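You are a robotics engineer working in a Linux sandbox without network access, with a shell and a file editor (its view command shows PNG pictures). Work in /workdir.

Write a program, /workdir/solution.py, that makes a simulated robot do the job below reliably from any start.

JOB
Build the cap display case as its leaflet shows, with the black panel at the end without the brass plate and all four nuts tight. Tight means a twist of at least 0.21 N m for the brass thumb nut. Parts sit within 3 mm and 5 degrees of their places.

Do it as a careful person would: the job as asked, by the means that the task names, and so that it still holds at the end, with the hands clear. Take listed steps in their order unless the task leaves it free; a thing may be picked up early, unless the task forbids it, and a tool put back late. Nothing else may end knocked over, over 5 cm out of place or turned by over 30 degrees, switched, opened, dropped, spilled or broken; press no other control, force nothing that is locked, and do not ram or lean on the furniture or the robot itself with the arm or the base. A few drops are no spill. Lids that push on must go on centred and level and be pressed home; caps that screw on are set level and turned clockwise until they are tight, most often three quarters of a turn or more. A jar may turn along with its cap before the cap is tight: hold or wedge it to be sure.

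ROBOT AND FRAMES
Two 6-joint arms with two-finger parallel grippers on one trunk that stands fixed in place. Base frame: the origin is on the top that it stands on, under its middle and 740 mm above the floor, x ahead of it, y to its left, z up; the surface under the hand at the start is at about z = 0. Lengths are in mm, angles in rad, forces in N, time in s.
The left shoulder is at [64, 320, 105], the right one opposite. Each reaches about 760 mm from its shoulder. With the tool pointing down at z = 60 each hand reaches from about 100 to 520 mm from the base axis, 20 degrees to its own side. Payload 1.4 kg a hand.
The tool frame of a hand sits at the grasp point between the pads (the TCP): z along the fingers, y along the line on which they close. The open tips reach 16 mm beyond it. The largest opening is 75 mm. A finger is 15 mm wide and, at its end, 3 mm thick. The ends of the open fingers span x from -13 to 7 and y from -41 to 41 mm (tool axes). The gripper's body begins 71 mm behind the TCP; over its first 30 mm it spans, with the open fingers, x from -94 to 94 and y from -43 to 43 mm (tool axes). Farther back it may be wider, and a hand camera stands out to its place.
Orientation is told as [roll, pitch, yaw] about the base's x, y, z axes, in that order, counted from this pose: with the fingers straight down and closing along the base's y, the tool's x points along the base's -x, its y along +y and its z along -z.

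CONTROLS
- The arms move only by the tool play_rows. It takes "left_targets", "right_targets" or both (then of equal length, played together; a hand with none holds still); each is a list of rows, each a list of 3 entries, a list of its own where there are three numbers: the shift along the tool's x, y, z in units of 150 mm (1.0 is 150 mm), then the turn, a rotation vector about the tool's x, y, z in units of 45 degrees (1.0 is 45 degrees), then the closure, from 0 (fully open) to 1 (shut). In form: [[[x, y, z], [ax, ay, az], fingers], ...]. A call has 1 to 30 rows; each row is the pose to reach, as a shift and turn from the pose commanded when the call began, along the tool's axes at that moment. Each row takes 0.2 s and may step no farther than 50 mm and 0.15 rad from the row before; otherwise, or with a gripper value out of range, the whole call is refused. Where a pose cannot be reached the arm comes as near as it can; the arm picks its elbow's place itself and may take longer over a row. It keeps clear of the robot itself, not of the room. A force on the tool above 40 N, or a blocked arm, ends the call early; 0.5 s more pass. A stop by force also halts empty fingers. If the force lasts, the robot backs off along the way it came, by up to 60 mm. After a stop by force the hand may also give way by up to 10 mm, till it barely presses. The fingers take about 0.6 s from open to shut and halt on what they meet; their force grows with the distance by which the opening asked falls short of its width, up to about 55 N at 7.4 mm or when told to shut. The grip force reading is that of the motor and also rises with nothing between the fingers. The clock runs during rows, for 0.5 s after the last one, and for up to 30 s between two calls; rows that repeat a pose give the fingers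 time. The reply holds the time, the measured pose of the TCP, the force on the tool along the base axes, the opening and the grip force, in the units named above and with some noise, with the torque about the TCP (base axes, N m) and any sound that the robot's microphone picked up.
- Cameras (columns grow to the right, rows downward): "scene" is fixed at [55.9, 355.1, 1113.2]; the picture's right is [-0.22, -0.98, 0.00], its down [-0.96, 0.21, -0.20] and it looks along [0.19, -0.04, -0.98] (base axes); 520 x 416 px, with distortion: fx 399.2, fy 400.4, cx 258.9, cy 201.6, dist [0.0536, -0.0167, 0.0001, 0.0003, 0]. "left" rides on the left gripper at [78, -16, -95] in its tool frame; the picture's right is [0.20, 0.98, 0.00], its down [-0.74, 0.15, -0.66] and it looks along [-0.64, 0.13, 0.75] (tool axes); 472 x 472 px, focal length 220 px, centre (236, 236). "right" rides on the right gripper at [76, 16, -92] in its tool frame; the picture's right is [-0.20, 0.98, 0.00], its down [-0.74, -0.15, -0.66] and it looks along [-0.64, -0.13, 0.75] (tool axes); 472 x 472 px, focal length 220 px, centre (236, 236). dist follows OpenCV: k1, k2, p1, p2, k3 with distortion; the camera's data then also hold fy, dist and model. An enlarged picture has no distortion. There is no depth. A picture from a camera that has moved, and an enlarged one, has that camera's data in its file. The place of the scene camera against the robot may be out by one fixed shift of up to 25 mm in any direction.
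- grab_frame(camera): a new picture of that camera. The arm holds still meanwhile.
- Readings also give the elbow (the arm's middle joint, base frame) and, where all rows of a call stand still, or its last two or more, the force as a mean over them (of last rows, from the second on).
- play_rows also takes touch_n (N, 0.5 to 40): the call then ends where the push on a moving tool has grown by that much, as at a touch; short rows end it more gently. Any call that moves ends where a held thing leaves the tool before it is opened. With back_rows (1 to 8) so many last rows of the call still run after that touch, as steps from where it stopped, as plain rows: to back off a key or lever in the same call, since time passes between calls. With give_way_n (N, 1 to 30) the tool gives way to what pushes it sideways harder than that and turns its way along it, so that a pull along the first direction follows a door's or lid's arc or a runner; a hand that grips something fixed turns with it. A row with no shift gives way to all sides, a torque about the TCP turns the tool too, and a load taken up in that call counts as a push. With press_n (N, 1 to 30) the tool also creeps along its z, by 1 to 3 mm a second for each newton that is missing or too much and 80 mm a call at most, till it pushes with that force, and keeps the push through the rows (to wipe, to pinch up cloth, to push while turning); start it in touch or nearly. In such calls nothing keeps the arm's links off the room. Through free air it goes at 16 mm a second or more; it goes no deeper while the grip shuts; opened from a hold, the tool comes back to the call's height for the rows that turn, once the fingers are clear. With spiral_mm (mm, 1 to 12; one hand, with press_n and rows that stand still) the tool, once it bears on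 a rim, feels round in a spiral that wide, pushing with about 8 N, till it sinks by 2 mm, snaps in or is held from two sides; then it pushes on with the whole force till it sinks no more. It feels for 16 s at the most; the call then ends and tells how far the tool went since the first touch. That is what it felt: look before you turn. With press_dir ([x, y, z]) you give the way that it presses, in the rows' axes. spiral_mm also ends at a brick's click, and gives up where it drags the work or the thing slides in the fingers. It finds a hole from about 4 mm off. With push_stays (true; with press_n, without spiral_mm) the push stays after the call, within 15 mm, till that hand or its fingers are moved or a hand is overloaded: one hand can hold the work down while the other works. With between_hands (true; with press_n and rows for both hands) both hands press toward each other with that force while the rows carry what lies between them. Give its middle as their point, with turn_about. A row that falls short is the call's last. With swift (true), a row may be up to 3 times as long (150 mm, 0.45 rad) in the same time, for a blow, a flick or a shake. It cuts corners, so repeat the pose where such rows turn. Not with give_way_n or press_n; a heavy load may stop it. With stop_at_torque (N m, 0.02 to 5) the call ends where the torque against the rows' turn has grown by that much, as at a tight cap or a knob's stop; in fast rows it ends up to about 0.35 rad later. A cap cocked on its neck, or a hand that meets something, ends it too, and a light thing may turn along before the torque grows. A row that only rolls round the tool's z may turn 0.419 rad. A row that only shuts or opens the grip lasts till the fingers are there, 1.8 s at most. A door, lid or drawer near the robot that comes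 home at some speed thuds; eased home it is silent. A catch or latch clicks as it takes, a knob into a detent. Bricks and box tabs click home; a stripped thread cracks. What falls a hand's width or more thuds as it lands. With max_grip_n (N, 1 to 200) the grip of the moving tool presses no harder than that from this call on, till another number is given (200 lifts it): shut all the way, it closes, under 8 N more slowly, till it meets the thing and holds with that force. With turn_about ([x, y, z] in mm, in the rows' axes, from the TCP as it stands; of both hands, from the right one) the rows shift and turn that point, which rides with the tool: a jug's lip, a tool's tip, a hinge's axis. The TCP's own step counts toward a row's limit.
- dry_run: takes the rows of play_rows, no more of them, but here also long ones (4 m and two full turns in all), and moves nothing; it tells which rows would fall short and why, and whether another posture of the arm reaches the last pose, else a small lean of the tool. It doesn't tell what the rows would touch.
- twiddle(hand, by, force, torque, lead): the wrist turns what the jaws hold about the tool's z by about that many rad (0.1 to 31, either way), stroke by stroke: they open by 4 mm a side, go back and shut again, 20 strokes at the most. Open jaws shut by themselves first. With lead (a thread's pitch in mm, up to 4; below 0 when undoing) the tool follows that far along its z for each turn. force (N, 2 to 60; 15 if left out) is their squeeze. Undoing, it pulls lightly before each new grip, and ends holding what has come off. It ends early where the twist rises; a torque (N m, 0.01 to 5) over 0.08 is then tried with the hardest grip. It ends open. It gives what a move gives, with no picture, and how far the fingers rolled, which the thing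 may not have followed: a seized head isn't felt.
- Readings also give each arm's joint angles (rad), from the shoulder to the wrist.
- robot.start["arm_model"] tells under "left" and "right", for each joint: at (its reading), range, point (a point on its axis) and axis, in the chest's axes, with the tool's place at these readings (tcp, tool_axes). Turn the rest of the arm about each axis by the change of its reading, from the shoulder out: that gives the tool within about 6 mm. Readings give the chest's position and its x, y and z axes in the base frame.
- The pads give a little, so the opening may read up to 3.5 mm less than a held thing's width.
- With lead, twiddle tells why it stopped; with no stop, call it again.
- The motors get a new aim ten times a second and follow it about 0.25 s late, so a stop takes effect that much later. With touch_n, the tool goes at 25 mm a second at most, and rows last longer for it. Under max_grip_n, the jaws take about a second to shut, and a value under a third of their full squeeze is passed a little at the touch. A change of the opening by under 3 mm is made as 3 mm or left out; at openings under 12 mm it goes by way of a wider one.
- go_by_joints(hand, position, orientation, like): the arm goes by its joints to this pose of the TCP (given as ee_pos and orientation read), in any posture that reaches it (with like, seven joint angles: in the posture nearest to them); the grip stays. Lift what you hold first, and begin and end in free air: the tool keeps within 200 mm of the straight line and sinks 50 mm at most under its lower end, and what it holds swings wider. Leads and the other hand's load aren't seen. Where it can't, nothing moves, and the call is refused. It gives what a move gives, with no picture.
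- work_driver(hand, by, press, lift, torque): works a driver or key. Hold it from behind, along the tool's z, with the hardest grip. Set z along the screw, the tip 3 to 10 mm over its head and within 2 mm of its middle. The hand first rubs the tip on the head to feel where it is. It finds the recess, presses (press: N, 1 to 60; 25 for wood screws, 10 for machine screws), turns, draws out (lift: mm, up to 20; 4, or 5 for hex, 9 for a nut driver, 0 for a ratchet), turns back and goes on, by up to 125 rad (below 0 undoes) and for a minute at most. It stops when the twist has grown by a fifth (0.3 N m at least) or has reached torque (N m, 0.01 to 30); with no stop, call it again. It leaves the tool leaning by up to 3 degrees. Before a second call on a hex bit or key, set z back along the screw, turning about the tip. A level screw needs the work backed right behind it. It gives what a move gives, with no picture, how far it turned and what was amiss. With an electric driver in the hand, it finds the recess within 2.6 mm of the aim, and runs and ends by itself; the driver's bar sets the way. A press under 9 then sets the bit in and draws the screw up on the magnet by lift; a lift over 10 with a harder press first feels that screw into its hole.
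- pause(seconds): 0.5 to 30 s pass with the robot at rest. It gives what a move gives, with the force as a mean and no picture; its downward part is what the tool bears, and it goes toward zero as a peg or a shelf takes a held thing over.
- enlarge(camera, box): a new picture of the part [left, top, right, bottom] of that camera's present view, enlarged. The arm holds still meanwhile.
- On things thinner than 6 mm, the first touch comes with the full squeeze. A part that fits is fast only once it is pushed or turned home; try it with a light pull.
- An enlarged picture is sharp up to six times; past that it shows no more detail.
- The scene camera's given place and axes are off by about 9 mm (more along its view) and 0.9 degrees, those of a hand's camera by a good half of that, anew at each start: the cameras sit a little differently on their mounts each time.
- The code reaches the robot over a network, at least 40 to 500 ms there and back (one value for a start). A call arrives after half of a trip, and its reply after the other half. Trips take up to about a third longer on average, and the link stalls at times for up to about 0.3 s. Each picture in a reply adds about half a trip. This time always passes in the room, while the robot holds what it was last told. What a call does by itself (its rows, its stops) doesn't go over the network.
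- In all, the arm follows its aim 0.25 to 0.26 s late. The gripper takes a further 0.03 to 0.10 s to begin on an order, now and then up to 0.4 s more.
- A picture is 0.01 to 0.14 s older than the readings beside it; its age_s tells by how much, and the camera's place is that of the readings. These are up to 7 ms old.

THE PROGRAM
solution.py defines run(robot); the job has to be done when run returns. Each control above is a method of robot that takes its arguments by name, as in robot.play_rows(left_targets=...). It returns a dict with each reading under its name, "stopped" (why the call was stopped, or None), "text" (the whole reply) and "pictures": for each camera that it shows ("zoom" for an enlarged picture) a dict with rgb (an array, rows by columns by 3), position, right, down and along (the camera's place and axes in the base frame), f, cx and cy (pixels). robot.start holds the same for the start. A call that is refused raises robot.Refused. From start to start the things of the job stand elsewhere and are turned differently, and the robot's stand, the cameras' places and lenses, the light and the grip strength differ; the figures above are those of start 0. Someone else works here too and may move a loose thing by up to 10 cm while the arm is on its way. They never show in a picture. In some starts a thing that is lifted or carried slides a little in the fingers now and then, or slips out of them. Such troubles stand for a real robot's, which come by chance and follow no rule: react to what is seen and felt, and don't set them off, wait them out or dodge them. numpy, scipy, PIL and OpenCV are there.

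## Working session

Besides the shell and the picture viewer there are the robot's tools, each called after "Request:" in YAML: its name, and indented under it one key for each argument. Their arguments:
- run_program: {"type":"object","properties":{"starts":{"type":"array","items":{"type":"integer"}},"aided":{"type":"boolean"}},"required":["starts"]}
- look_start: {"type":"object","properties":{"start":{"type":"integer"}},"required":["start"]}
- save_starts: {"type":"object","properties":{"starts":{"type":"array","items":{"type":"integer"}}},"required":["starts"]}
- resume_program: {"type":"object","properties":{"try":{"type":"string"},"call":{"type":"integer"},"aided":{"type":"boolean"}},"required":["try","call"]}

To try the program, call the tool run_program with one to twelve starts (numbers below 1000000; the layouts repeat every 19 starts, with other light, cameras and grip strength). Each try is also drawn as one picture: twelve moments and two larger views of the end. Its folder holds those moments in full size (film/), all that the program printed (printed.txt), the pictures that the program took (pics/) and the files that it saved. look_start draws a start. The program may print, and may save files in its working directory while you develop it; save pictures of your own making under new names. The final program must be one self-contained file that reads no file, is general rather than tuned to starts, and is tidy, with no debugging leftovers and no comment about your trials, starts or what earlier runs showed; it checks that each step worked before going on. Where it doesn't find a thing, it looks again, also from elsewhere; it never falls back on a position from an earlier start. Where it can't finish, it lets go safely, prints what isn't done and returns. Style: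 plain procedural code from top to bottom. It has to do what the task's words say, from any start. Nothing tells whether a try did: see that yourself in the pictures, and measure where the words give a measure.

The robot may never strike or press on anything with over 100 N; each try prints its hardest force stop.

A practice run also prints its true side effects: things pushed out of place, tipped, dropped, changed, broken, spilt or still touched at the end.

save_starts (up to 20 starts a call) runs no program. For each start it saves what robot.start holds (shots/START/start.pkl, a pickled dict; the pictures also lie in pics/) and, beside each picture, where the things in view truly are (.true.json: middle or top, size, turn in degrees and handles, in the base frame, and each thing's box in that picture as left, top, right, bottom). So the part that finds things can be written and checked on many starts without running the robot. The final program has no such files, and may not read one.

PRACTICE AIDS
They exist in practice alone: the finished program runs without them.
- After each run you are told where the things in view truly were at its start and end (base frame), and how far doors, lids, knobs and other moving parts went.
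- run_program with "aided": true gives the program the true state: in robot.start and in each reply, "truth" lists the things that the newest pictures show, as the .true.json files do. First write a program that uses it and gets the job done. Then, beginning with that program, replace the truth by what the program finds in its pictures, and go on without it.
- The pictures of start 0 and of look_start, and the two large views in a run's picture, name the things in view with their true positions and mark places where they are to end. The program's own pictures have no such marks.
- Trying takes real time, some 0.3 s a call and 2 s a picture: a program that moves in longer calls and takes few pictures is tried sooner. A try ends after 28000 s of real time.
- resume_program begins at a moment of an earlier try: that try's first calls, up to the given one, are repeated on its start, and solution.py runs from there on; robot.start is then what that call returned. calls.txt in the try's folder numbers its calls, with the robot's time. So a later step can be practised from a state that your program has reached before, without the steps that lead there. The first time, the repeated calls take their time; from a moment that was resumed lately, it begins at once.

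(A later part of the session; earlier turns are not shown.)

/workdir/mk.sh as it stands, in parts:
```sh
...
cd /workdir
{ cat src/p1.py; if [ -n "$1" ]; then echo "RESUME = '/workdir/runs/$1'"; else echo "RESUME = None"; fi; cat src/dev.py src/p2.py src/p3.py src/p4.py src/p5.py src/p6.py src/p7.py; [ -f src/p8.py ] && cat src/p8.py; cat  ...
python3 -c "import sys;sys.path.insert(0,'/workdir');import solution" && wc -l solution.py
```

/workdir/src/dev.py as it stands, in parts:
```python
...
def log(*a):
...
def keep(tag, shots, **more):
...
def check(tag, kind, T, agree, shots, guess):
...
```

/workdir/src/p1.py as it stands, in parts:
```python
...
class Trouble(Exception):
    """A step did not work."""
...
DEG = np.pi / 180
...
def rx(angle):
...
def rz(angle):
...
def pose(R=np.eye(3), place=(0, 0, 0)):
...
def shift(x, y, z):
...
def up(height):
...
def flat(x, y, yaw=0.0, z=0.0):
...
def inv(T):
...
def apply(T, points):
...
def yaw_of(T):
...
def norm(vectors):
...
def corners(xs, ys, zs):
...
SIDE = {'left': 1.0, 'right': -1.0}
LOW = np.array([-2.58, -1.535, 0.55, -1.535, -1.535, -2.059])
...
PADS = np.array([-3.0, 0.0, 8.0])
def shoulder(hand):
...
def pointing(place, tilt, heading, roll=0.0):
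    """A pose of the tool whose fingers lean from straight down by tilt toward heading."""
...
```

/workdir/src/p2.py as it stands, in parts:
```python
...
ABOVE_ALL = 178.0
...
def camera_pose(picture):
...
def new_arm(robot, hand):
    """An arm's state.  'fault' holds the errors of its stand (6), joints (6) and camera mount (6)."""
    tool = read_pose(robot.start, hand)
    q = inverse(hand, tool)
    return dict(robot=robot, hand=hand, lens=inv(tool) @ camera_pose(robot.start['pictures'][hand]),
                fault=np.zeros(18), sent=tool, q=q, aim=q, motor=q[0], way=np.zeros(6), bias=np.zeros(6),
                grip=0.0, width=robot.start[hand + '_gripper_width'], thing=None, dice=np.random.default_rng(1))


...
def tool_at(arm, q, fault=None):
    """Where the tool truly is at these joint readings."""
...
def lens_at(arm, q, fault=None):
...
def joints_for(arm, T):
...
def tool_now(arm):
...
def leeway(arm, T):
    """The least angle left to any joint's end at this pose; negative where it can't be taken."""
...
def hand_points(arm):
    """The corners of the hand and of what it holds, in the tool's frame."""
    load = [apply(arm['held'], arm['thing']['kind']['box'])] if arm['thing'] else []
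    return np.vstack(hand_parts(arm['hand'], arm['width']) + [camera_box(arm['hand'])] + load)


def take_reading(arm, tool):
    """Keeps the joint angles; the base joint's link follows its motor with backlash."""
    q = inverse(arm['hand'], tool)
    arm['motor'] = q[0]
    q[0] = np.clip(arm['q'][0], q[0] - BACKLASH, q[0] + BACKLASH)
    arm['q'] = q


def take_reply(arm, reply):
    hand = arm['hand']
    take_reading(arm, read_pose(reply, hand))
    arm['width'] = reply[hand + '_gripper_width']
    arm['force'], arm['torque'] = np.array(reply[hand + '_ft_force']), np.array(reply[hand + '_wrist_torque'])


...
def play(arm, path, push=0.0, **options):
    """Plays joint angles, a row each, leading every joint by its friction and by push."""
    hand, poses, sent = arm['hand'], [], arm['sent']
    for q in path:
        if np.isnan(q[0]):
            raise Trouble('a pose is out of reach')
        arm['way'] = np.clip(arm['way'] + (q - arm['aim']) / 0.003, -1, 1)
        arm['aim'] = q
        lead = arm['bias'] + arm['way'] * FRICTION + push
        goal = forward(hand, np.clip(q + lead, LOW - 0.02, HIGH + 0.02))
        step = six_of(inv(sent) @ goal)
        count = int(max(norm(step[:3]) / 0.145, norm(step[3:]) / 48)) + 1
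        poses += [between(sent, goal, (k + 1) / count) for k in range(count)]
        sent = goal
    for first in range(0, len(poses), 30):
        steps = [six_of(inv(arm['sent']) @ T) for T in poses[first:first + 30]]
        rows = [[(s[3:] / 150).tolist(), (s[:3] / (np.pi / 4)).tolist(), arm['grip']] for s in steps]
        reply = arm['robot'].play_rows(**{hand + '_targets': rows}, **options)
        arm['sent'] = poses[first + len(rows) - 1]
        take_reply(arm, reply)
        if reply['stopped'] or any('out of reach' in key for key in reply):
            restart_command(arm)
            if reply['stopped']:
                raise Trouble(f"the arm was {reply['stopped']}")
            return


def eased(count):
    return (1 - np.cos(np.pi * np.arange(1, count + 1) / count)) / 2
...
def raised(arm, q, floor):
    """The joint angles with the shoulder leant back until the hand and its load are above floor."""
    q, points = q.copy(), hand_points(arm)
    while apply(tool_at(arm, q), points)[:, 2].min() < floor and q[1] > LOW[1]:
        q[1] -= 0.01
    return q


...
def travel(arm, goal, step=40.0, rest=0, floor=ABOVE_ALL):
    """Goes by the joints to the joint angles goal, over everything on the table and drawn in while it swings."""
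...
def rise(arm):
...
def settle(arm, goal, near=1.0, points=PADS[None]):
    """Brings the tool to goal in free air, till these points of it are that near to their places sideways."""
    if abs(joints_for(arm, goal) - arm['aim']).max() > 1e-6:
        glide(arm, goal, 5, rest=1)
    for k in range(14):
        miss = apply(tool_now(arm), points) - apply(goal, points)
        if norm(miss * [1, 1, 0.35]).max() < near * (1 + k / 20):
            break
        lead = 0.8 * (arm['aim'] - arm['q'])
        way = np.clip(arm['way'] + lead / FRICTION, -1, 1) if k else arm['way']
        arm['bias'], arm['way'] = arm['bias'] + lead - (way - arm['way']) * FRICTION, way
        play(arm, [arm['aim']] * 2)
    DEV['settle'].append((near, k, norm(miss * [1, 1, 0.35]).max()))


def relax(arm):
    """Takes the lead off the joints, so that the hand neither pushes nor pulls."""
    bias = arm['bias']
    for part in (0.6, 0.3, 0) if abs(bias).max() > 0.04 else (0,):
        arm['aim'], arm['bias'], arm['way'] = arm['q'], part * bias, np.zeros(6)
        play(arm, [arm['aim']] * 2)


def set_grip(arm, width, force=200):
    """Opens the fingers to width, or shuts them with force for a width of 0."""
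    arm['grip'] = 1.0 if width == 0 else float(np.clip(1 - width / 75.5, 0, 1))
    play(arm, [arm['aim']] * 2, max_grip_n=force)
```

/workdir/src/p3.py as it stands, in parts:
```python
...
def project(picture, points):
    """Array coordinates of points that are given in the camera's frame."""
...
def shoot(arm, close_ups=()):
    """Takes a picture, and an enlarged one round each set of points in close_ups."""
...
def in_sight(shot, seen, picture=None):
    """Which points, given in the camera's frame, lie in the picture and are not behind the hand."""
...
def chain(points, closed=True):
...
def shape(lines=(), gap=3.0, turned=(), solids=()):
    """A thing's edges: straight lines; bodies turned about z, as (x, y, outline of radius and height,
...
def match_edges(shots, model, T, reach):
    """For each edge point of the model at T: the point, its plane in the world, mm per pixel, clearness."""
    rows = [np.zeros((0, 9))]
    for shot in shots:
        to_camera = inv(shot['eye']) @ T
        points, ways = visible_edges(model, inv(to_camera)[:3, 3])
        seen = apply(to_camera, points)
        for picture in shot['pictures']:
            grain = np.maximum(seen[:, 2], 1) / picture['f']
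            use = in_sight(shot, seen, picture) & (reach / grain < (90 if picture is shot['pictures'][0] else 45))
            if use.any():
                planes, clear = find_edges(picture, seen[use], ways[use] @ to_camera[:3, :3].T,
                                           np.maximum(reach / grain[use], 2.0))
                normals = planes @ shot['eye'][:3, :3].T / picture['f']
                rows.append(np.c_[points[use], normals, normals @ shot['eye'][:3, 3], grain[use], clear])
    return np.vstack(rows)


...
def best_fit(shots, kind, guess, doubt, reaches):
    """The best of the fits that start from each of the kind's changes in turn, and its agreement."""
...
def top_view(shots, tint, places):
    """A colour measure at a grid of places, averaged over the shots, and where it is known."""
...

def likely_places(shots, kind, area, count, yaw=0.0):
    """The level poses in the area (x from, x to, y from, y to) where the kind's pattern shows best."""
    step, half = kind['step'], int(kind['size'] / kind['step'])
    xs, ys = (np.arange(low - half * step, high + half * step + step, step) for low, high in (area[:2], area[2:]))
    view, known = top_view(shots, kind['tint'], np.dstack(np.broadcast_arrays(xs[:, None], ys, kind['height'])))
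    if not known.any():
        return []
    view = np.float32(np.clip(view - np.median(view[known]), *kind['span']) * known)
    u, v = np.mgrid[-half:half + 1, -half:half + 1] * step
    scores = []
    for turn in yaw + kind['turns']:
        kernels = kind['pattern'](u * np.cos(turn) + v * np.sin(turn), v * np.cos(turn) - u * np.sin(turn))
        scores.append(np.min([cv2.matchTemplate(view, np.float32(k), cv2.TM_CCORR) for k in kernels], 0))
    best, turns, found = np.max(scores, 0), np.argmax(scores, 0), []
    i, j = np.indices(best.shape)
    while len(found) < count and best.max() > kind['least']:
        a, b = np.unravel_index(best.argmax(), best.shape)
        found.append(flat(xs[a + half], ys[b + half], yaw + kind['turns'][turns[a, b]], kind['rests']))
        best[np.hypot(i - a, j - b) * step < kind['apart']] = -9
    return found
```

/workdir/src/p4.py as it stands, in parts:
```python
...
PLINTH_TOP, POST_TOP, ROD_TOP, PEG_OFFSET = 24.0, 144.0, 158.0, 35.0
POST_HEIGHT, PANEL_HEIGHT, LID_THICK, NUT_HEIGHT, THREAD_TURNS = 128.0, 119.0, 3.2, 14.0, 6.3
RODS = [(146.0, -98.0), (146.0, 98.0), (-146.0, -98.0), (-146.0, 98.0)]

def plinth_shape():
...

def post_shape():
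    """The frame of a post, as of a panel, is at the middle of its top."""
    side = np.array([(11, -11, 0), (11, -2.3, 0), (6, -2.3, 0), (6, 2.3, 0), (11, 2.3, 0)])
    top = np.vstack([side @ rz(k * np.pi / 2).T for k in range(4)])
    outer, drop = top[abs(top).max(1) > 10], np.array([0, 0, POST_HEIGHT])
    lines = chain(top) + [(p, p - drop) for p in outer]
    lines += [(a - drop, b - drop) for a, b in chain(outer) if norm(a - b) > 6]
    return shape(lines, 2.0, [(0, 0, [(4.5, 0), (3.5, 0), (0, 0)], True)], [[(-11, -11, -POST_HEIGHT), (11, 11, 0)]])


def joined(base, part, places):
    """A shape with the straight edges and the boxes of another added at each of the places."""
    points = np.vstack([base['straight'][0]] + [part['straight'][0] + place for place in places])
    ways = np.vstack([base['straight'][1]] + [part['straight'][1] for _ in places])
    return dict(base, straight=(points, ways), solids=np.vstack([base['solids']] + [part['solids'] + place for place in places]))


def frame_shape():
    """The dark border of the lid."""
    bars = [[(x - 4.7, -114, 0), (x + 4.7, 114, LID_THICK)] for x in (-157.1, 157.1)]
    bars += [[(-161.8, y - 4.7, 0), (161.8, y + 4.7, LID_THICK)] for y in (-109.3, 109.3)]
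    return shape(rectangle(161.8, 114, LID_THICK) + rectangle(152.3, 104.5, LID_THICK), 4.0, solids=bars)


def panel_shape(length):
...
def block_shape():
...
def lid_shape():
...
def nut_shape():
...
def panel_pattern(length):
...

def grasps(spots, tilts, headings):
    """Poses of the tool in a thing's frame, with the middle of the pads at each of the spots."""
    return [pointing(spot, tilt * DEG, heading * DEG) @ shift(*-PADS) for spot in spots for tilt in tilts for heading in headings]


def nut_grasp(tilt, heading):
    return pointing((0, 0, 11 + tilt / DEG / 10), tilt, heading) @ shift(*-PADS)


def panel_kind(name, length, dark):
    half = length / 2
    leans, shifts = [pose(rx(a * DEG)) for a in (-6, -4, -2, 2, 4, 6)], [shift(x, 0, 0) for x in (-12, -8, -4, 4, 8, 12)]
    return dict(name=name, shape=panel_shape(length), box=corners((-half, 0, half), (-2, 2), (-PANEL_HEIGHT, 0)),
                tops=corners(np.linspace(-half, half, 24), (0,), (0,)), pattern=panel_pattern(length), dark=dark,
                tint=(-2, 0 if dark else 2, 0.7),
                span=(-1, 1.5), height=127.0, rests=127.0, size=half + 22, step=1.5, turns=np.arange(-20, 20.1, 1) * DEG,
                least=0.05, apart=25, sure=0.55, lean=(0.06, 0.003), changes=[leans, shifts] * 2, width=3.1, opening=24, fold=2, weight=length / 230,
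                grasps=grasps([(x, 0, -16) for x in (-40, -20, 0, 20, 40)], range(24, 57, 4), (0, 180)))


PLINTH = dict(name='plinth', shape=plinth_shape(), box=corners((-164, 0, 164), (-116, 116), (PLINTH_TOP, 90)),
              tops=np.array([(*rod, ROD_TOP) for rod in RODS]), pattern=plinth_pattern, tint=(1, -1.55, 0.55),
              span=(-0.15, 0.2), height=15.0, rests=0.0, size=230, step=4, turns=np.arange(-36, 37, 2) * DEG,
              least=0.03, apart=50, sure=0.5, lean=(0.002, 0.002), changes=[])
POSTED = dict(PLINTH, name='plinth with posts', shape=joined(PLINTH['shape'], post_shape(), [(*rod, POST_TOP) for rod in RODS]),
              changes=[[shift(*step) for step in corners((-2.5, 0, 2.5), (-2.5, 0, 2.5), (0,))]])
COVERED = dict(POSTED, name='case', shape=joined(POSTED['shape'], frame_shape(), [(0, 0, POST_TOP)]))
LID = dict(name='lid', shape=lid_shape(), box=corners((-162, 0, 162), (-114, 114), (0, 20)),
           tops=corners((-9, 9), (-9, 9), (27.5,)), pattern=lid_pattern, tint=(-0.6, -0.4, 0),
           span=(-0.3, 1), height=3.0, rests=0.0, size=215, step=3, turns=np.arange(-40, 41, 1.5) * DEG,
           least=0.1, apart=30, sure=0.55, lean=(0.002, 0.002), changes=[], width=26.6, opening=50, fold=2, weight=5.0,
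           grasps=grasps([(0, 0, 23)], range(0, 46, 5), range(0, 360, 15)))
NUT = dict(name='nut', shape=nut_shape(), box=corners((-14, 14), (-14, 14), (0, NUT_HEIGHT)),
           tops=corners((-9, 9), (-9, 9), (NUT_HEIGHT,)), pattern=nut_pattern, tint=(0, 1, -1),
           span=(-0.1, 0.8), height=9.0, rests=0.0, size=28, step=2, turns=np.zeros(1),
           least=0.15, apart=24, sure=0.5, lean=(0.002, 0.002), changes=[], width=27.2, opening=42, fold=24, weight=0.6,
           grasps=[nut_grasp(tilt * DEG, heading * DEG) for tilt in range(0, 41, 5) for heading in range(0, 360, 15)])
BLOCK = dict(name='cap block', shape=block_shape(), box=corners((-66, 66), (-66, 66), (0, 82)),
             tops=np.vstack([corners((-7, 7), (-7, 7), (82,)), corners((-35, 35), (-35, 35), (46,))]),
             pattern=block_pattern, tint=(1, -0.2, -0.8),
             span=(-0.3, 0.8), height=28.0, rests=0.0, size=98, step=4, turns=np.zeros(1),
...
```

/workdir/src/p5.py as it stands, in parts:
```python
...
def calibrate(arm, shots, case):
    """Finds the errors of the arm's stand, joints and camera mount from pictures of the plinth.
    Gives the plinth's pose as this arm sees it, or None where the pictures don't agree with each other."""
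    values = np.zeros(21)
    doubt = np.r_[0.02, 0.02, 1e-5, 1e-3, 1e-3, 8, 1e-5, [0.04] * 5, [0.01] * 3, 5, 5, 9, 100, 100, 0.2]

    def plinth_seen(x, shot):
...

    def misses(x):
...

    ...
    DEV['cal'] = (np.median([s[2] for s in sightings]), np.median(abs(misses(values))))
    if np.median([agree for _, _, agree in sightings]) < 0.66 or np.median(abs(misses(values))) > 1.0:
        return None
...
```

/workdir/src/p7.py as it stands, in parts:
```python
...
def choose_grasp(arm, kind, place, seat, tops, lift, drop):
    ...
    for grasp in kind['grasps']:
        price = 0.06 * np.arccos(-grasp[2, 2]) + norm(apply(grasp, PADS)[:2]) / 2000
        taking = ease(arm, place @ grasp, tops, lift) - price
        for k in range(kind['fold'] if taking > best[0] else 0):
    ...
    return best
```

```bash
cd /workdir; for s in 1 3 6 10 11 12; do grep -B4 -A9 -m1 "no longer in its place" runs/027_start$s/out.txt | cut -c1-170 | sed "s/^/$s /"; done | head -50; grep -h "held" runs/027_start*/out.txt | awk '{for(i=1;i<=NF;i++) if($i=="agree") print $3,$(i+1)}' | sort | awk '{a[$1]=a[$1]" "$2} END{for(k in a) print k,a[k]}'
```

```text
1 [530] grasp nut 0.24 tilt 0
1 [532] NOTE right hand out of reach, approached as far as the arm can row 19 (row 19: joint 2 at its end (1 is at the shoulder); short by 6.0 mm and 0.087 rad)
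1 [534] NOTE right hand out of reach, approached as far as the arm can row 12 (row 12: joint 4, 6 at its end (1 is at the shoulder); short by 3.0 mm and 0.0 rad)
1 [536] hover nut [ 126.4 -202.2   -0.6] d [0. 0. 0.] [0. 0. 0.] yaw -0.1 lean [-0.  0.] agree 0.00 err[1. 2.]
1 [536] TROUBLE the nut is no longer in its place
1 [537] NOTE right hand out of reach, approached as far as the arm can row 16 (row 16: joint 2, 4, 6 at its end (1 is at the shoulder); short by 4.0 mm and 0.035 rad)
1 [539] NOTE right hand out of reach, approached as far as the arm can row 3 (row 3: joint 4, 6 at its end (1 is at the shoulder); short by 4.0 mm and 0.07 rad)
1 [543] NOTE right hand out of reach, approached as far as the arm can row 3 (row 3: joint 4, 6 at its end (1 is at the shoulder); short by 6.0 mm and 0.105 rad)
1 [548] NOTE right hand out of reach, approached as far as the arm can row 17 (row 17: joint 2, 4 at its end (1 is at the shoulder); short by 5.0 mm and 0.035 rad)
1 [552] locate lid [344.6 -74.9  -0.1] d [0.  0.2 0.9] [ 0.2 -0.2  0.9] yaw 3.0 lean [0.1 0.1] agree 0.38 err[-1. -0.]
1 [553] NOTE right hand out of reach, approached as far as the arm can row 15 (row 15: joint 2, 4 at its end (1 is at the shoulder); short by 3.0 mm and 0.035 rad)
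1 [559] NOTE right hand out of reach, approached as far as the arm can row 3 (row 3: joint 4 at its end (1 is at the shoulder); short by 3.0 mm and 0.07 rad)
1 [562] NOTE right hand out of reach, approached as far as the arm can row 3 (row 3: joint 4 at its end (1 is at the shoulder); short by 6.0 mm and 0.087 rad)
1 [565] NOTE right hand out of reach, approached as far as the arm can row 3 (row 3: joint 4 at its end (1 is at the shoulder); short by 7.0 mm and 0.105 rad)
3 [525] lower 6.5 [[-0.4, -1.0, 6.5]] [-0.4  0.6 -1.2] 26.9
3 [526] lower 0.8 [[1.3, -0.0, 0.8]] [0.1 0.3 2.8] 26.9
3 [529] grasp nut 0.28 tilt 15
3 [536] hover nut [ 566.6 -261.9   -0.2] d [-0. -0. -0.] [ 0.3 -0.   0. ] yaw 0.0 lean [0. 0.] agree 0.13 err[-73. -37.]
3 [536] TROUBLE the nut is no longer in its place
3 [552] locate lid [338.4 -40.8   1.5] d [-0.1 -0.   0.2] [-0.5 -0.4  2.1] yaw 1.5 lean [0.2 0.5] agree 0.71 err[2. 0.]
3 [561] locate nut [281.9 -87.5   3.1] d [ 0. -0.  0.] [ 2.   2.2 -0. ] yaw 1.3 lean [0.2 0.3] agree 0.69 err[1. 0.]
3 [571] locate nut [277.4   7.6   3.9] d [ 0.  -0.   0.3] [-0.4  1.4  1.4] yaw 1.6 lean [0.2 0.3] agree 0.72 err[ 1. -0.]
3 [580] locate nut [401.5 -86.7   4.2] d [ 0.  -0.   2.8] [1.6 0.3 1.5] yaw 4.1 lean [0.2 0.3] agree 0.74 err[3. 0.]
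3 [589] locate nut [ 566.1 -261.8   -0.2] d [ 0.  0. -0.] [-0.2  0.1 -0. ] yaw 0.0 lean [0. 0.] agree 0.04 err[-73. -37.]
3 [603] locate nut [ 490.5 -301.1    0.8] d [ 0.  -0.   2.7] [ 0.5 -1.1  0.8] yaw 2.7 lean [-0. -0.] agree 0.80 err[3. 2.]
3 [603] grasp nut 0.30 tilt 0
3 [609] hover nut [ 491.1 -301.7    0.8] d [ 0. -0. -0.] [ 0.6 -0.7 -0. ] yaw 2.7 lean [-0. -0.] agree 0.95 err[2. 3.]
3 [612] gripped 26.3 [ 0.   -0.09  0.12  0.7  -0.34 -0.64]
11 [1340] CHECKPOINT 16 real 1397 s
11 [1340] STEP 16 a nut
11 [1340] stroke [ 20.     1.46  42.71 -67.29]
11 [1345] hover nut [348.8 157.  147.2] d [-0. -0.  0.] [-0.4  1.6  0. ] yaw -25.8 lean [0. 0.] agree 0.27 err[1. 3.]
11 [1345] TROUBLE the nut is no longer in its place
11 [1359] locate case [300.4  95.2   0.5] d [ 0.   0.1 -0. ] [0.5 0.1 0.5] yaw 11.9 lean [ 0.1 -0. ] agree 0.74 err[0. 1.]
11 [1371] locate nut [252.8  39.3 147.2] d [ 0. -0.  3.] [2.  2.6 0.2] yaw 15.2 lean [-0. -0.] agree 0.97 err[-0.  1.]
11 [1381] locate nut [234.1 130.  147.8] d [ 0.  -0.   2.1] [ 2.8 -0.7  0.8] yaw 14.2 lean [-0. -0.] agree 0.95 err[-0.  1.]
11 [1391] locate nut [349.7 159.4 147.5] d [ 0. -0.  0.] [-0.6  4.1  0.3] yaw -25.8 lean [-0.  0.] agree 0.97 err[0. 1.]
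11 [1392] stroke [ 20.     1.5   42.75 -67.25]
11 [1397] hover nut [349.7 159.2 147.3] d [ 0. -0.  0.] [ 0.1 -0.2  0.1] yaw -25.8 lean [-0.  0.] agree 0.94 err[0. 1.]
11 [1403] gripped 25.9 [-0.18  0.02 -0.14  0.94 -0.15  0.35]
11 [1404] lifted [ 0.74 -1.07 -0.02] [-0.9  0.2 -1.5] 25.9
11 [1411] case_left case [301.7  95.3   0.5] d [-0.   0.   0.1] [ 1.2 -0.2  0.5] yaw 12.0 lean [0. 0.] agree 0.66 err[-1.  1.]
cap  0.48 0.49 0.53 0.54 0.56 0.59 0.60 0.63 0.64 0.73
nut  0.34 0.34 0.34 0.35 0.36 0.38 0.51 0.57 0.59 0.59 0.59 0.62 0.63 0.64 0.65 0.65 0.66 0.66 0.68 0.68 0.69 0.70 0.70 0.70 0.70 0.72 0.80 0.80 0.80 0.81 0.89
lid  0.26 0.51 0.61 0.91 0.92 0.93 0.94 0.94 0.96
short  0.87 0.88 0.88 0.90 0.90 0.91 0.91 0.91
long  0.56 0.56 0.66 0.77 0.82 0.85 0.88 0.88 0.89 0.89 0.90 0.90 0.91 0.91 0.91 0.91 0.91 0.94
post  0.72 0.74 0.74 0.75 0.75 0.76 0.76 0.76 0.76 0.76 0.77 0.77 0.79 0.79 0.79 0.79 0.80 0.80 0.80 0.81 0.81 0.82 0.82 0.83 0.84 0.84 0.84 0.85 0.86 0.87 0.87 0.88 0.88 0.88 0.89 0.90 0.92 0.94 0.95 0.97
black  0.86 0.86 0.89 0.90 0.91 0.91 0.91 0.92
```

```bash
cd /workdir; python3 - <<'E'
def sub(p,pairs):
    s=open(p).read()
    for a,b in pairs:
        assert s.count(a)==1,(p,a,s.count(a))
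        s=s.replace(a,b)
    open(p,'w').write(s)
def cut(p,a,b,new):
    s=open(p).read(); i=s.index(a); j=s.index(b,i) if b else len(s)
    open(p,'w').write(s[:i]+new+s[j:])

# ---- p2
sub('src/p2.py',[
("""    load = [apply(arm['held'], arm['thing']['kind']['box'])] if arm['thing'] else []
""","""    load = [apply(arm['held'] @ up(z), arm['thing']['kind']['box']) for z in (0, -12) if arm['thing']]
"""),
('''"""The corners of the hand and of what it holds, in the tool's frame."""''','''"""The corners of the hand and of what it holds, which may hang a little low, in the tool's frame."""'''),
("""                raise Trouble(f"the arm was {reply['stopped']}")
            return
""","""                raise Trouble(f"the arm was {reply['stopped']}")
            if norm((tool_now(arm) - tool_at(arm, path[-1]))[:3, 3]) > 25:
                raise Trouble('a pose is out of reach')
            return
"""),
('''    """The joint angles with the shoulder leant back until the hand and its load are above floor."""
    q, points = q.copy(), hand_points(arm)
    while apply(tool_at(arm, q), points)[:, 2].min() < floor and q[1] > LOW[1]:
        q[1] -= 0.01
''','''    """The joint angles with the shoulder leant back, then the elbow opened, till hand and load are above floor."""
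    q, points = q.copy(), hand_points(arm)
    while apply(tool_at(arm, q), points)[:, 2].min() < floor and q[2] > LOW[2]:
        q[1 if q[1] > -0.8 else 2] -= 0.01
'''),
("""    for k in range(14):
        miss = apply(tool_now(arm), points) - apply(goal, points)
        if norm(miss * [1, 1, 0.35]).max() < near * (1 + k / 20):
            break
""","""    bias = arm['bias']
    for k in range(14):
        miss = apply(tool_now(arm), points) - apply(goal, points)
        if norm(miss * [1, 1, 0.35]).max() < near * (1 + k / 20):
            break
        if norm(miss).max() > (8 if k > 3 else 30):
            log('MISS', k, miss)
            arm['bias'] = bias
            raise Trouble('something is in the way')
"""),
("""    return dict(robot=robot, hand=hand, lens=inv(tool) @ camera_pose(robot.start['pictures'][hand]),
                fault=np.zeros(18), sent=tool, q=q, aim=q, motor=q[0], way=np.zeros(6), bias=np.zeros(6),
""","""    return dict(robot=robot, hand=hand, lens=inv(tool) @ camera_pose(robot.start['pictures'][hand]),
                fault=np.zeros(18), sent=tool, q=q, aim=q, way=np.zeros(6), bias=np.zeros(6),
"""),
("""    arm['motor'] = q[0]
""",""),
("""    arm['force'], arm['torque'] = np.array(reply[hand + '_ft_force']), np.array(reply[hand + '_wrist_torque'])
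""","""    arm['force'], arm['torque'] = np.array(reply[hand + '_ft_force']), np.array(reply[hand + '_wrist_torque'])
"""),
])

# ---- p3
cut('src/p3.py','def likely_places',"    if not known.any():",'''def likely_places(shots, kind, area, count):
    """The level poses where the kind's pattern shows best.  An area is x from, x to, y from, y to,
    the yaw that is most likely, and how much higher than at first the thing would stand there."""
    step, half, (yaw, level) = kind['step'], int(kind['size'] / kind['step']), area[4:]
    xs, ys = (np.arange(low - half * step, high + half * step + step, step) for low, high in (area[:2], area[2:4]))
    places = np.dstack(np.broadcast_arrays(xs[:, None], ys, kind['height'] + level))
    view, known = top_view(shots, kind['tint'], places)
''')
sub('src/p3.py',[("yaw + kind['turns'][turns[a, b]], kind['rests']))","yaw + kind['turns'][turns[a, b]], kind['rests'] + level))"),
("""            use = in_sight(shot, seen, picture) & (reach / grain < (90 if picture is shot['pictures'][0] else 45))
""","""            use = in_sight(shot, seen, picture) & (reach / grain < (90 if picture is shot['pictures'][0] else 45))
""")])

# ---- p4
sub('src/p4.py',[
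("def post_shape():","def post_shape(gap):"),
("""    return shape(lines, 2.0, [(0, 0, [(4.5, 0), (3.5, 0), (0, 0)], True)], [[(-11, -11, -POST_HEIGHT), (11, 11, 0)]])
""","""    return shape(lines, gap, [(0, 0, [(4.5, 0), (3.5, 0), (0, 0)], True)], [[(-11, -11, -POST_HEIGHT), (11, 11, 0)]])
""")])
cut('src/p4.py','def joined','def frame_shape','''def joined(base, part, place):
    """A shape with the straight edges and the boxes of another added at place."""
    (points, ways), (more_points, more_ways) = base['straight'], part['straight']
    return dict(base, straight=(np.vstack([points, more_points + place]), np.vstack([ways, more_ways])),
                solids=np.vstack([base['solids'], part['solids'] + place]))


''')
cut('src/p4.py','def grasps',None,'''def grasps(spots, tilts, headings):
    """Poses of the tool in a thing's frame, with the middle of the pads at each of the spots."""
    return [pointing(spot, tilt * DEG, heading * DEG) @ shift(*-PADS)
            for spot in spots for tilt in tilts for heading in headings]


def nut_grasp(tilt, heading):
    return pointing((0, 0, 11 + tilt / DEG / 10), tilt, heading) @ shift(*-PADS)


def panel_kind(name, length, dark):
    half = length / 2
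    leans = [pose(rx(angle * DEG)) for angle in (-6, -4, -2, 2, 4, 6)]
    shifts = [shift(x, 0, 0) for x in range(-40, 41, 5) if x]
    return dict(name=name, shape=panel_shape(length), box=corners((-half, 0, half), (-2, 2), (-PANEL_HEIGHT, 0)),
                tops=corners(np.linspace(-half, half, 24), (0,), (0,)), dark=dark,
                pattern=panel_pattern(length), tint=(-2, 0 if dark else 2, 0.7), span=(-1, 1.5), height=127.0,
                size=half + 22, step=1.5, turns=np.arange(-20, 20.1, 1) * DEG, least=0.05, apart=25,
                rests=127.0, levels=(0, 16), border=-50, sure=0.58, lean=(0.06, 0.003), changes=[leans, shifts] * 2,
                width=3.1, opening=24, fold=2, weight=length / 230,
                grasps=grasps(corners((-40, -20, 0, 20, 40), (0,), (-16, -26)), range(24, 57, 4), (0, 180)))


# A kind of part is described by:
#   shape, box, tops       its edges, the corners round it, and its highest points
#   pattern ... apart      how it shows from above (see likely_places)
#   rests, levels, border  its height at first, how much higher it may come to stand, and the y beyond which
#                          the left hand looks for it
#   sure, lean, changes    the agreement that proves a fit, how far it may lean, and further starts for a fit
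#   width ... grasps       how it is held, with the order of its symmetry about z
LATTICE = [shift(*step) for step in corners((-2.5, 0, 2.5), (-2.5, 0, 2.5), (0,)) if step.any()]
PLINTH = dict(name='plinth', shape=plinth_shape(), box=corners((-164, 0, 164), (-116, 116), (PLINTH_TOP, 90)),
              tops=np.array([(*rod, ROD_TOP) for rod in RODS]),
              pattern=plinth_pattern, tint=(1, -1.55, 0.55), span=(-0.15, 0.2), height=15.0,
              size=230, step=4, turns=np.arange(-36, 37, 2) * DEG, least=0.03, apart=50,
              rests=0.0, levels=(0,), border=-50, sure=0.45, lean=(0.002, 0.002), changes=[LATTICE])
LID = dict(name='lid', shape=lid_shape(), box=corners((-162, 0, 162), (-114, 114), (0, 20)),
           tops=corners((-9, 9), (-9, 9), (27.5,)),
           pattern=lid_pattern, tint=(-0.6, -0.4, 0), span=(-0.3, 1), height=3.0,
           size=215, step=3, turns=np.arange(-40, 41, 1.5) * DEG, least=0.1, apart=30,
           rests=0.0, levels=(0, POST_TOP, ROD_TOP), border=200, sure=0.55, lean=(0.002, 0.002), changes=[],
           width=26.6, opening=50, fold=2, weight=5.0, grasps=grasps([(0, 0, 22)], range(0, 46, 5), range(0, 360, 15)))
NUT = dict(name='nut', shape=nut_shape(), box=corners((-14, 14), (-14, 14), (0, NUT_HEIGHT)),
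           tops=corners((-9, 9), (-9, 9), (NUT_HEIGHT,)),
           pattern=nut_pattern, tint=(0, 1, -1), span=(-0.1, 0.8), height=9.0,
           size=28, step=2, turns=np.zeros(1), least=0.15, apart=24,
           rests=0.0, levels=(0, NUT_SEAT, PLINTH_TOP), border=200, sure=0.5, lean=(0.002, 0.002),
           changes=[[up(3), up(6)]], width=27.2, opening=42, fold=24, weight=0.6,
           grasps=[nut_grasp(tilt * DEG, heading * DEG) for tilt in range(0, 41, 5) for heading in range(0, 360, 15)])
BLOCK = dict(name='cap block', shape=block_shape(), box=corners((-66, 66), (-66, 66), (0, 82)),
             tops=np.vstack([corners((-7, 7), (-7, 7), (82,)), corners((-35, 35), (-35, 35), (46,))]),
             pattern=block_pattern, tint=(1, -0.2, -0.8), span=(-0.3, 0.8), height=28.0,
             size=98, step=4, turns=np.zeros(1), least=0.02, apart=40,
             rests=0.0, levels=(0, PLINTH_TOP), border=-50, sure=0.46, lean=(0.002, 0.002), changes=[],
             width=20.2, opening=44, fold=24, weight=1.5,
             grasps=grasps([(0, 0, 76)], range(10, 61, 5), range(0, 360, 15)))
POST = dict(name='post', shape=post_shape(0.7), box=corners((-11, 11), (-11, 11), (-POST_HEIGHT, 0)),
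            tops=corners((-11, 0, 11), (-11, 0, 11), (0,)),
            pattern=post_pattern, tint=(0, 0, 1), span=(-1.5, 1), height=140.0,
            size=25, step=1.25, turns=np.arange(-45, 45, 7.5) * DEG, least=0.15, apart=25,
            rests=140.0, levels=(0, -12, 12), border=-50, sure=0.48, lean=(0.01, 0.01), changes=[],
            width=22.0, opening=42, fold=4, weight=0.8,
            grasps=grasps([(0, 0, -20), (0, 0, -32), (0, 0, -44)], range(24, 57, 3), range(0, 360, 90)))
SHORT = panel_kind('short panel', 182.0, False)
BLACK = panel_kind('black panel', 182.0, True)
LONG = panel_kind('long panel', 278.0, False)


''')
sub('src/p4.py',[("RODS = [(146.0","NUT_SEAT = POST_TOP + LID_THICK\nRODS = [(146.0")])
sub('src/p5.py',[("< 0.66 or np.median(abs(misses(values))) > 1.0:","< 0.7 or np.median(abs(misses(values))) > 1.2:")])
E
cat > src/p6.py <<'E'
# ---------------------------------------------------------------- finding things

OTHER = {'left': 'right', 'right': 'left'}
PARKED = {'left': 1.2, 'right': -0.55}


def lookouts(arm):
    """Postures high over the table from which the hand's camera can look, and the world as seen from each."""
    postures, points, side = [], hand_points(arm), SIDE[arm['hand']]
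    while len(postures) < 2500:
        reach, bearing, z, tilt, heading, roll = arm['dice'].uniform([130, -1.3, 190, 0.1, -1.0, -1.7],
                                                                     [420, 1.9, 340, 0.87, 1.0, 1.7])
        place = shoulder(arm['hand']) * [1, 1, 0] + rz(side * bearing) @ [reach, 0, z]
        T = pointing(place, tilt, side * bearing + heading, roll)
        hand = apply(T, points)
        inside = hand[:, 2].min() > ABOVE_ALL + 12 and hand[:, 0].max() < 470 and hand[:, 1].min() > -480
        if inside and norm(hand[:, :2]).min() > 110 and leeway(arm, T) > 0.11:
            postures.append(joints_for(arm, T))
    return np.array(postures), np.array([inv(lens_at(arm, q)) for q in postures])


def viewpoints(arm, points, count, favour):
    """Postures that differ much from each other and together show the points, in a short order."""
    postures, eyes = arm['lookouts']
    seen = np.einsum('nij,pj->npi', eyes[:, :3, :3], points) + eyes[:, None, :3, 3]
    u, v = np.moveaxis(seen[..., :2] / np.maximum(seen[..., 2:], 1), -1, 0)
    worth = ((abs(u) < 0.97) & (v > -0.97) & (v < -0.08)) / (norm(seen) + 100)
    novelty, luck, chosen = np.ones(len(postures)), favour * arm['dice'].uniform(0.85, 1, len(postures)), []
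    for _ in range(count):
        k = (worth.sum(1) * novelty * luck).argmax()
        worth = worth * np.where(worth[k] > 0, 0.6, 1)
        novelty = np.minimum(novelty, norm((postures - postures[k]) * [1.5, 2, 2, 2, 1, 0.6]) / 2)
        chosen.append(postures[k])
    order = [arm['aim']]
    while chosen:
        order.append(chosen.pop(norm(np.array(chosen) - order[-1]).argmin()))
    return order[1:]


def look_round(arm, points, count, close_ups=(), favour=1.0):
    rise(arm)
    shots = []
    for q in viewpoints(arm, points, count, favour):
        travel(arm, q, rest=2)
        shots.append(shoot(arm, close_ups))
    return shots


def portions(kind, T):
    """The parts of a thing that get an enlarged picture each."""
    box = apply(T, kind['box'])
    return [box[:8], box[4:]] if len(box) > 8 else [box]


def stand_by(arm, T):
    """Brings the empty hand to a pose high over the table, unless it is there."""
    if abs(joints_for(arm, T) - arm['aim']).max() > 1e-6:
        rise(arm)
        travel(arm, joints_for(arm, T))


def park(arm, bearing=None):
    """Puts the hand out of the way, high up and to its own side."""
    bearing = PARKED[arm['hand']] if bearing is None else bearing
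    stand_by(arm, pointing(shoulder(arm['hand']) + rz(bearing) @ [230, 0, 165], 0.55, bearing))


def alone(job, hand):
    """Gives an arm, with the other one out of its way."""
    park(job[OTHER[hand]])
    return job[hand]


def looker(job, kind, y):
    return alone(job, 'left' if y > kind['border'] else 'right')


def near(T, distance, level=0.0):
    """The area round a pose."""
    return T[0, 3] - distance, T[0, 3] + distance, T[1, 3] - distance, T[1, 3] + distance, yaw_of(T), level


def overview(job, kind, area):
    """Enlarged pictures from the scene camera that together show the area."""
    park(job['right'])
    park(job['left'], -0.7 if area[2] + area[3] > 700 else None)
    robot, shots, reach = job['left']['robot'], [], kind['size']
    whole, eye = robot.start['pictures']['scene'], job['scene camera']
    xs, ys = (np.linspace(low - reach, high + reach, int((high - low + 2 * reach) / (220 * kind['step'])) + 2)
              for low, high in (area[:2], area[2:4]))
    for x, y in itertools.product(zip(xs, xs[1:]), zip(ys, ys[1:])):
        spots = project(whole, apply(inv(eye), corners(x, y, (kind['height'] + area[5],))))
        box = np.clip([spots.min(0) - 3, spots.max(0) + 3], 0, whole['rgb'].shape[1::-1]).astype(int)
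        if (box[1] - box[0]).min() > 20:
            picture = robot.enlarge(camera='scene', box=box.ravel().tolist())['pictures']['zoom']
            shots.append(dict(pictures=[picture], eye=eye, hidden=np.zeros(picture['rgb'].shape[:2], bool)))
    keep('over_' + kind['name'].split()[0], shots)
    return shots


def candidates(job, kind, areas, count):
    """Places where a thing of this kind may be: first from above, then by a hand's camera from ever more sides."""
    for views, area in itertools.product((0, 8, 14), areas):
        if views:
            log('HAND SEARCH', kind['name'], views, np.array(area))
            spots = corners(np.linspace(*area[:2], 8), np.linspace(*area[2:4], 8), (kind['height'] + area[5],))
            shots = look_round(looker(job, kind, np.mean(area[2:4])), spots, views)
        else:
            shots = overview(job, kind, area)
        if shots:
            yield from likely_places(shots, kind, area, count)


def brightness(shots, points):
    """The median of the green light at the points, relative to each picture as a whole."""
    values = []
    for shot in shots:
        seen, level = apply(inv(shot['eye']), points), np.median(shot['pictures'][0]['rgb'][..., 1])
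        for picture in shot['pictures'][1:]:
            u, v = np.round(project(picture, seen[in_sight(shot, seen, picture)])).astype(int).T
            values += list(picture['rgb'][v, u, 1] / level)
    return np.median(values) if values else np.nan


def locate(arm, kind, guess, height_doubt=0.5):
    """Looks closely at a thing that should be near guess.  Gives its pose, or None."""
    shots = look_round(arm, apply(guess, np.vstack([kind['box'], kind['tops']])), 3, portions(kind, guess))
    reaches = (12, 8, 5, 3, 2, 1.5) if kind['step'] > 2 else (6, 4, 3, 2, 1.5)
    T, agree = best_fit(shots, kind, guess, [*kind['lean'], 0.1, 8, 8, height_doubt], reaches)
    check('locate', kind, T, agree, shots, guess)
    if 'dark' in kind and kind['dark'] != (brightness(shots, apply(T, kind['tops'])) < 0.68):
        log('bright %.2f' % brightness(shots, apply(T, kind['tops'])))
        return None
    return T if agree > kind['sure'] else None


def search(job, kind, count, home, last, others=(), allowed=lambda T: True):
    """Finds the poses of so many things of a kind, apart from the others: where they were last, else round
    there on whatever they may have come to stand, else in the areas of home."""
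    found = []

    def new(T):
        return allowed(T) and all(norm((T - other)[:2, 3]) > kind['apart'] for other in [*others, *found])

    def is_at(guess, height_doubt):
        T = locate(looker(job, kind, guess[1, 3]), kind, guess, height_doubt) if new(guess) else None
        if T is None or not new(T):
            return False
        found.append(T)
        return True

    missing = [T for T in last if not is_at(T, 2)]
    spots = [flat(*T[:2, 3], yaw_of(T), kind['rests'] + level) for T in missing for level in kind['levels']]
    areas = [near(T, 130, level) for T in missing for level in kind['levels']] + home
    guesses = itertools.chain(spots, candidates(job, kind, areas, count + 4))
    while len(found) < count:
        guess = next(guesses, None)
        if guess is None:
            raise Trouble(f"the {kind['name']} is not to be seen")
        is_at(guess, 2 if last else 0.5)
    return found


E
python3 - <<'E'
p='/workdir/src/p7.py'; s=open(p).read()
a="""        price = 0.06 * np.arccos(-grasp[2, 2]) + norm(apply(grasp, PADS)[:2]) / 2000
"""
b="""        x, y, z = apply(grasp, PADS)
        price = 0.06 * np.arccos(-grasp[2, 2]) + np.hypot(x, y) / 2000 + (z - kind['box'][:, 2].max()) / 800
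"""
assert a in s
open(p,'w').write(s.replace(a,b))
E
```

```text
(no output)
```

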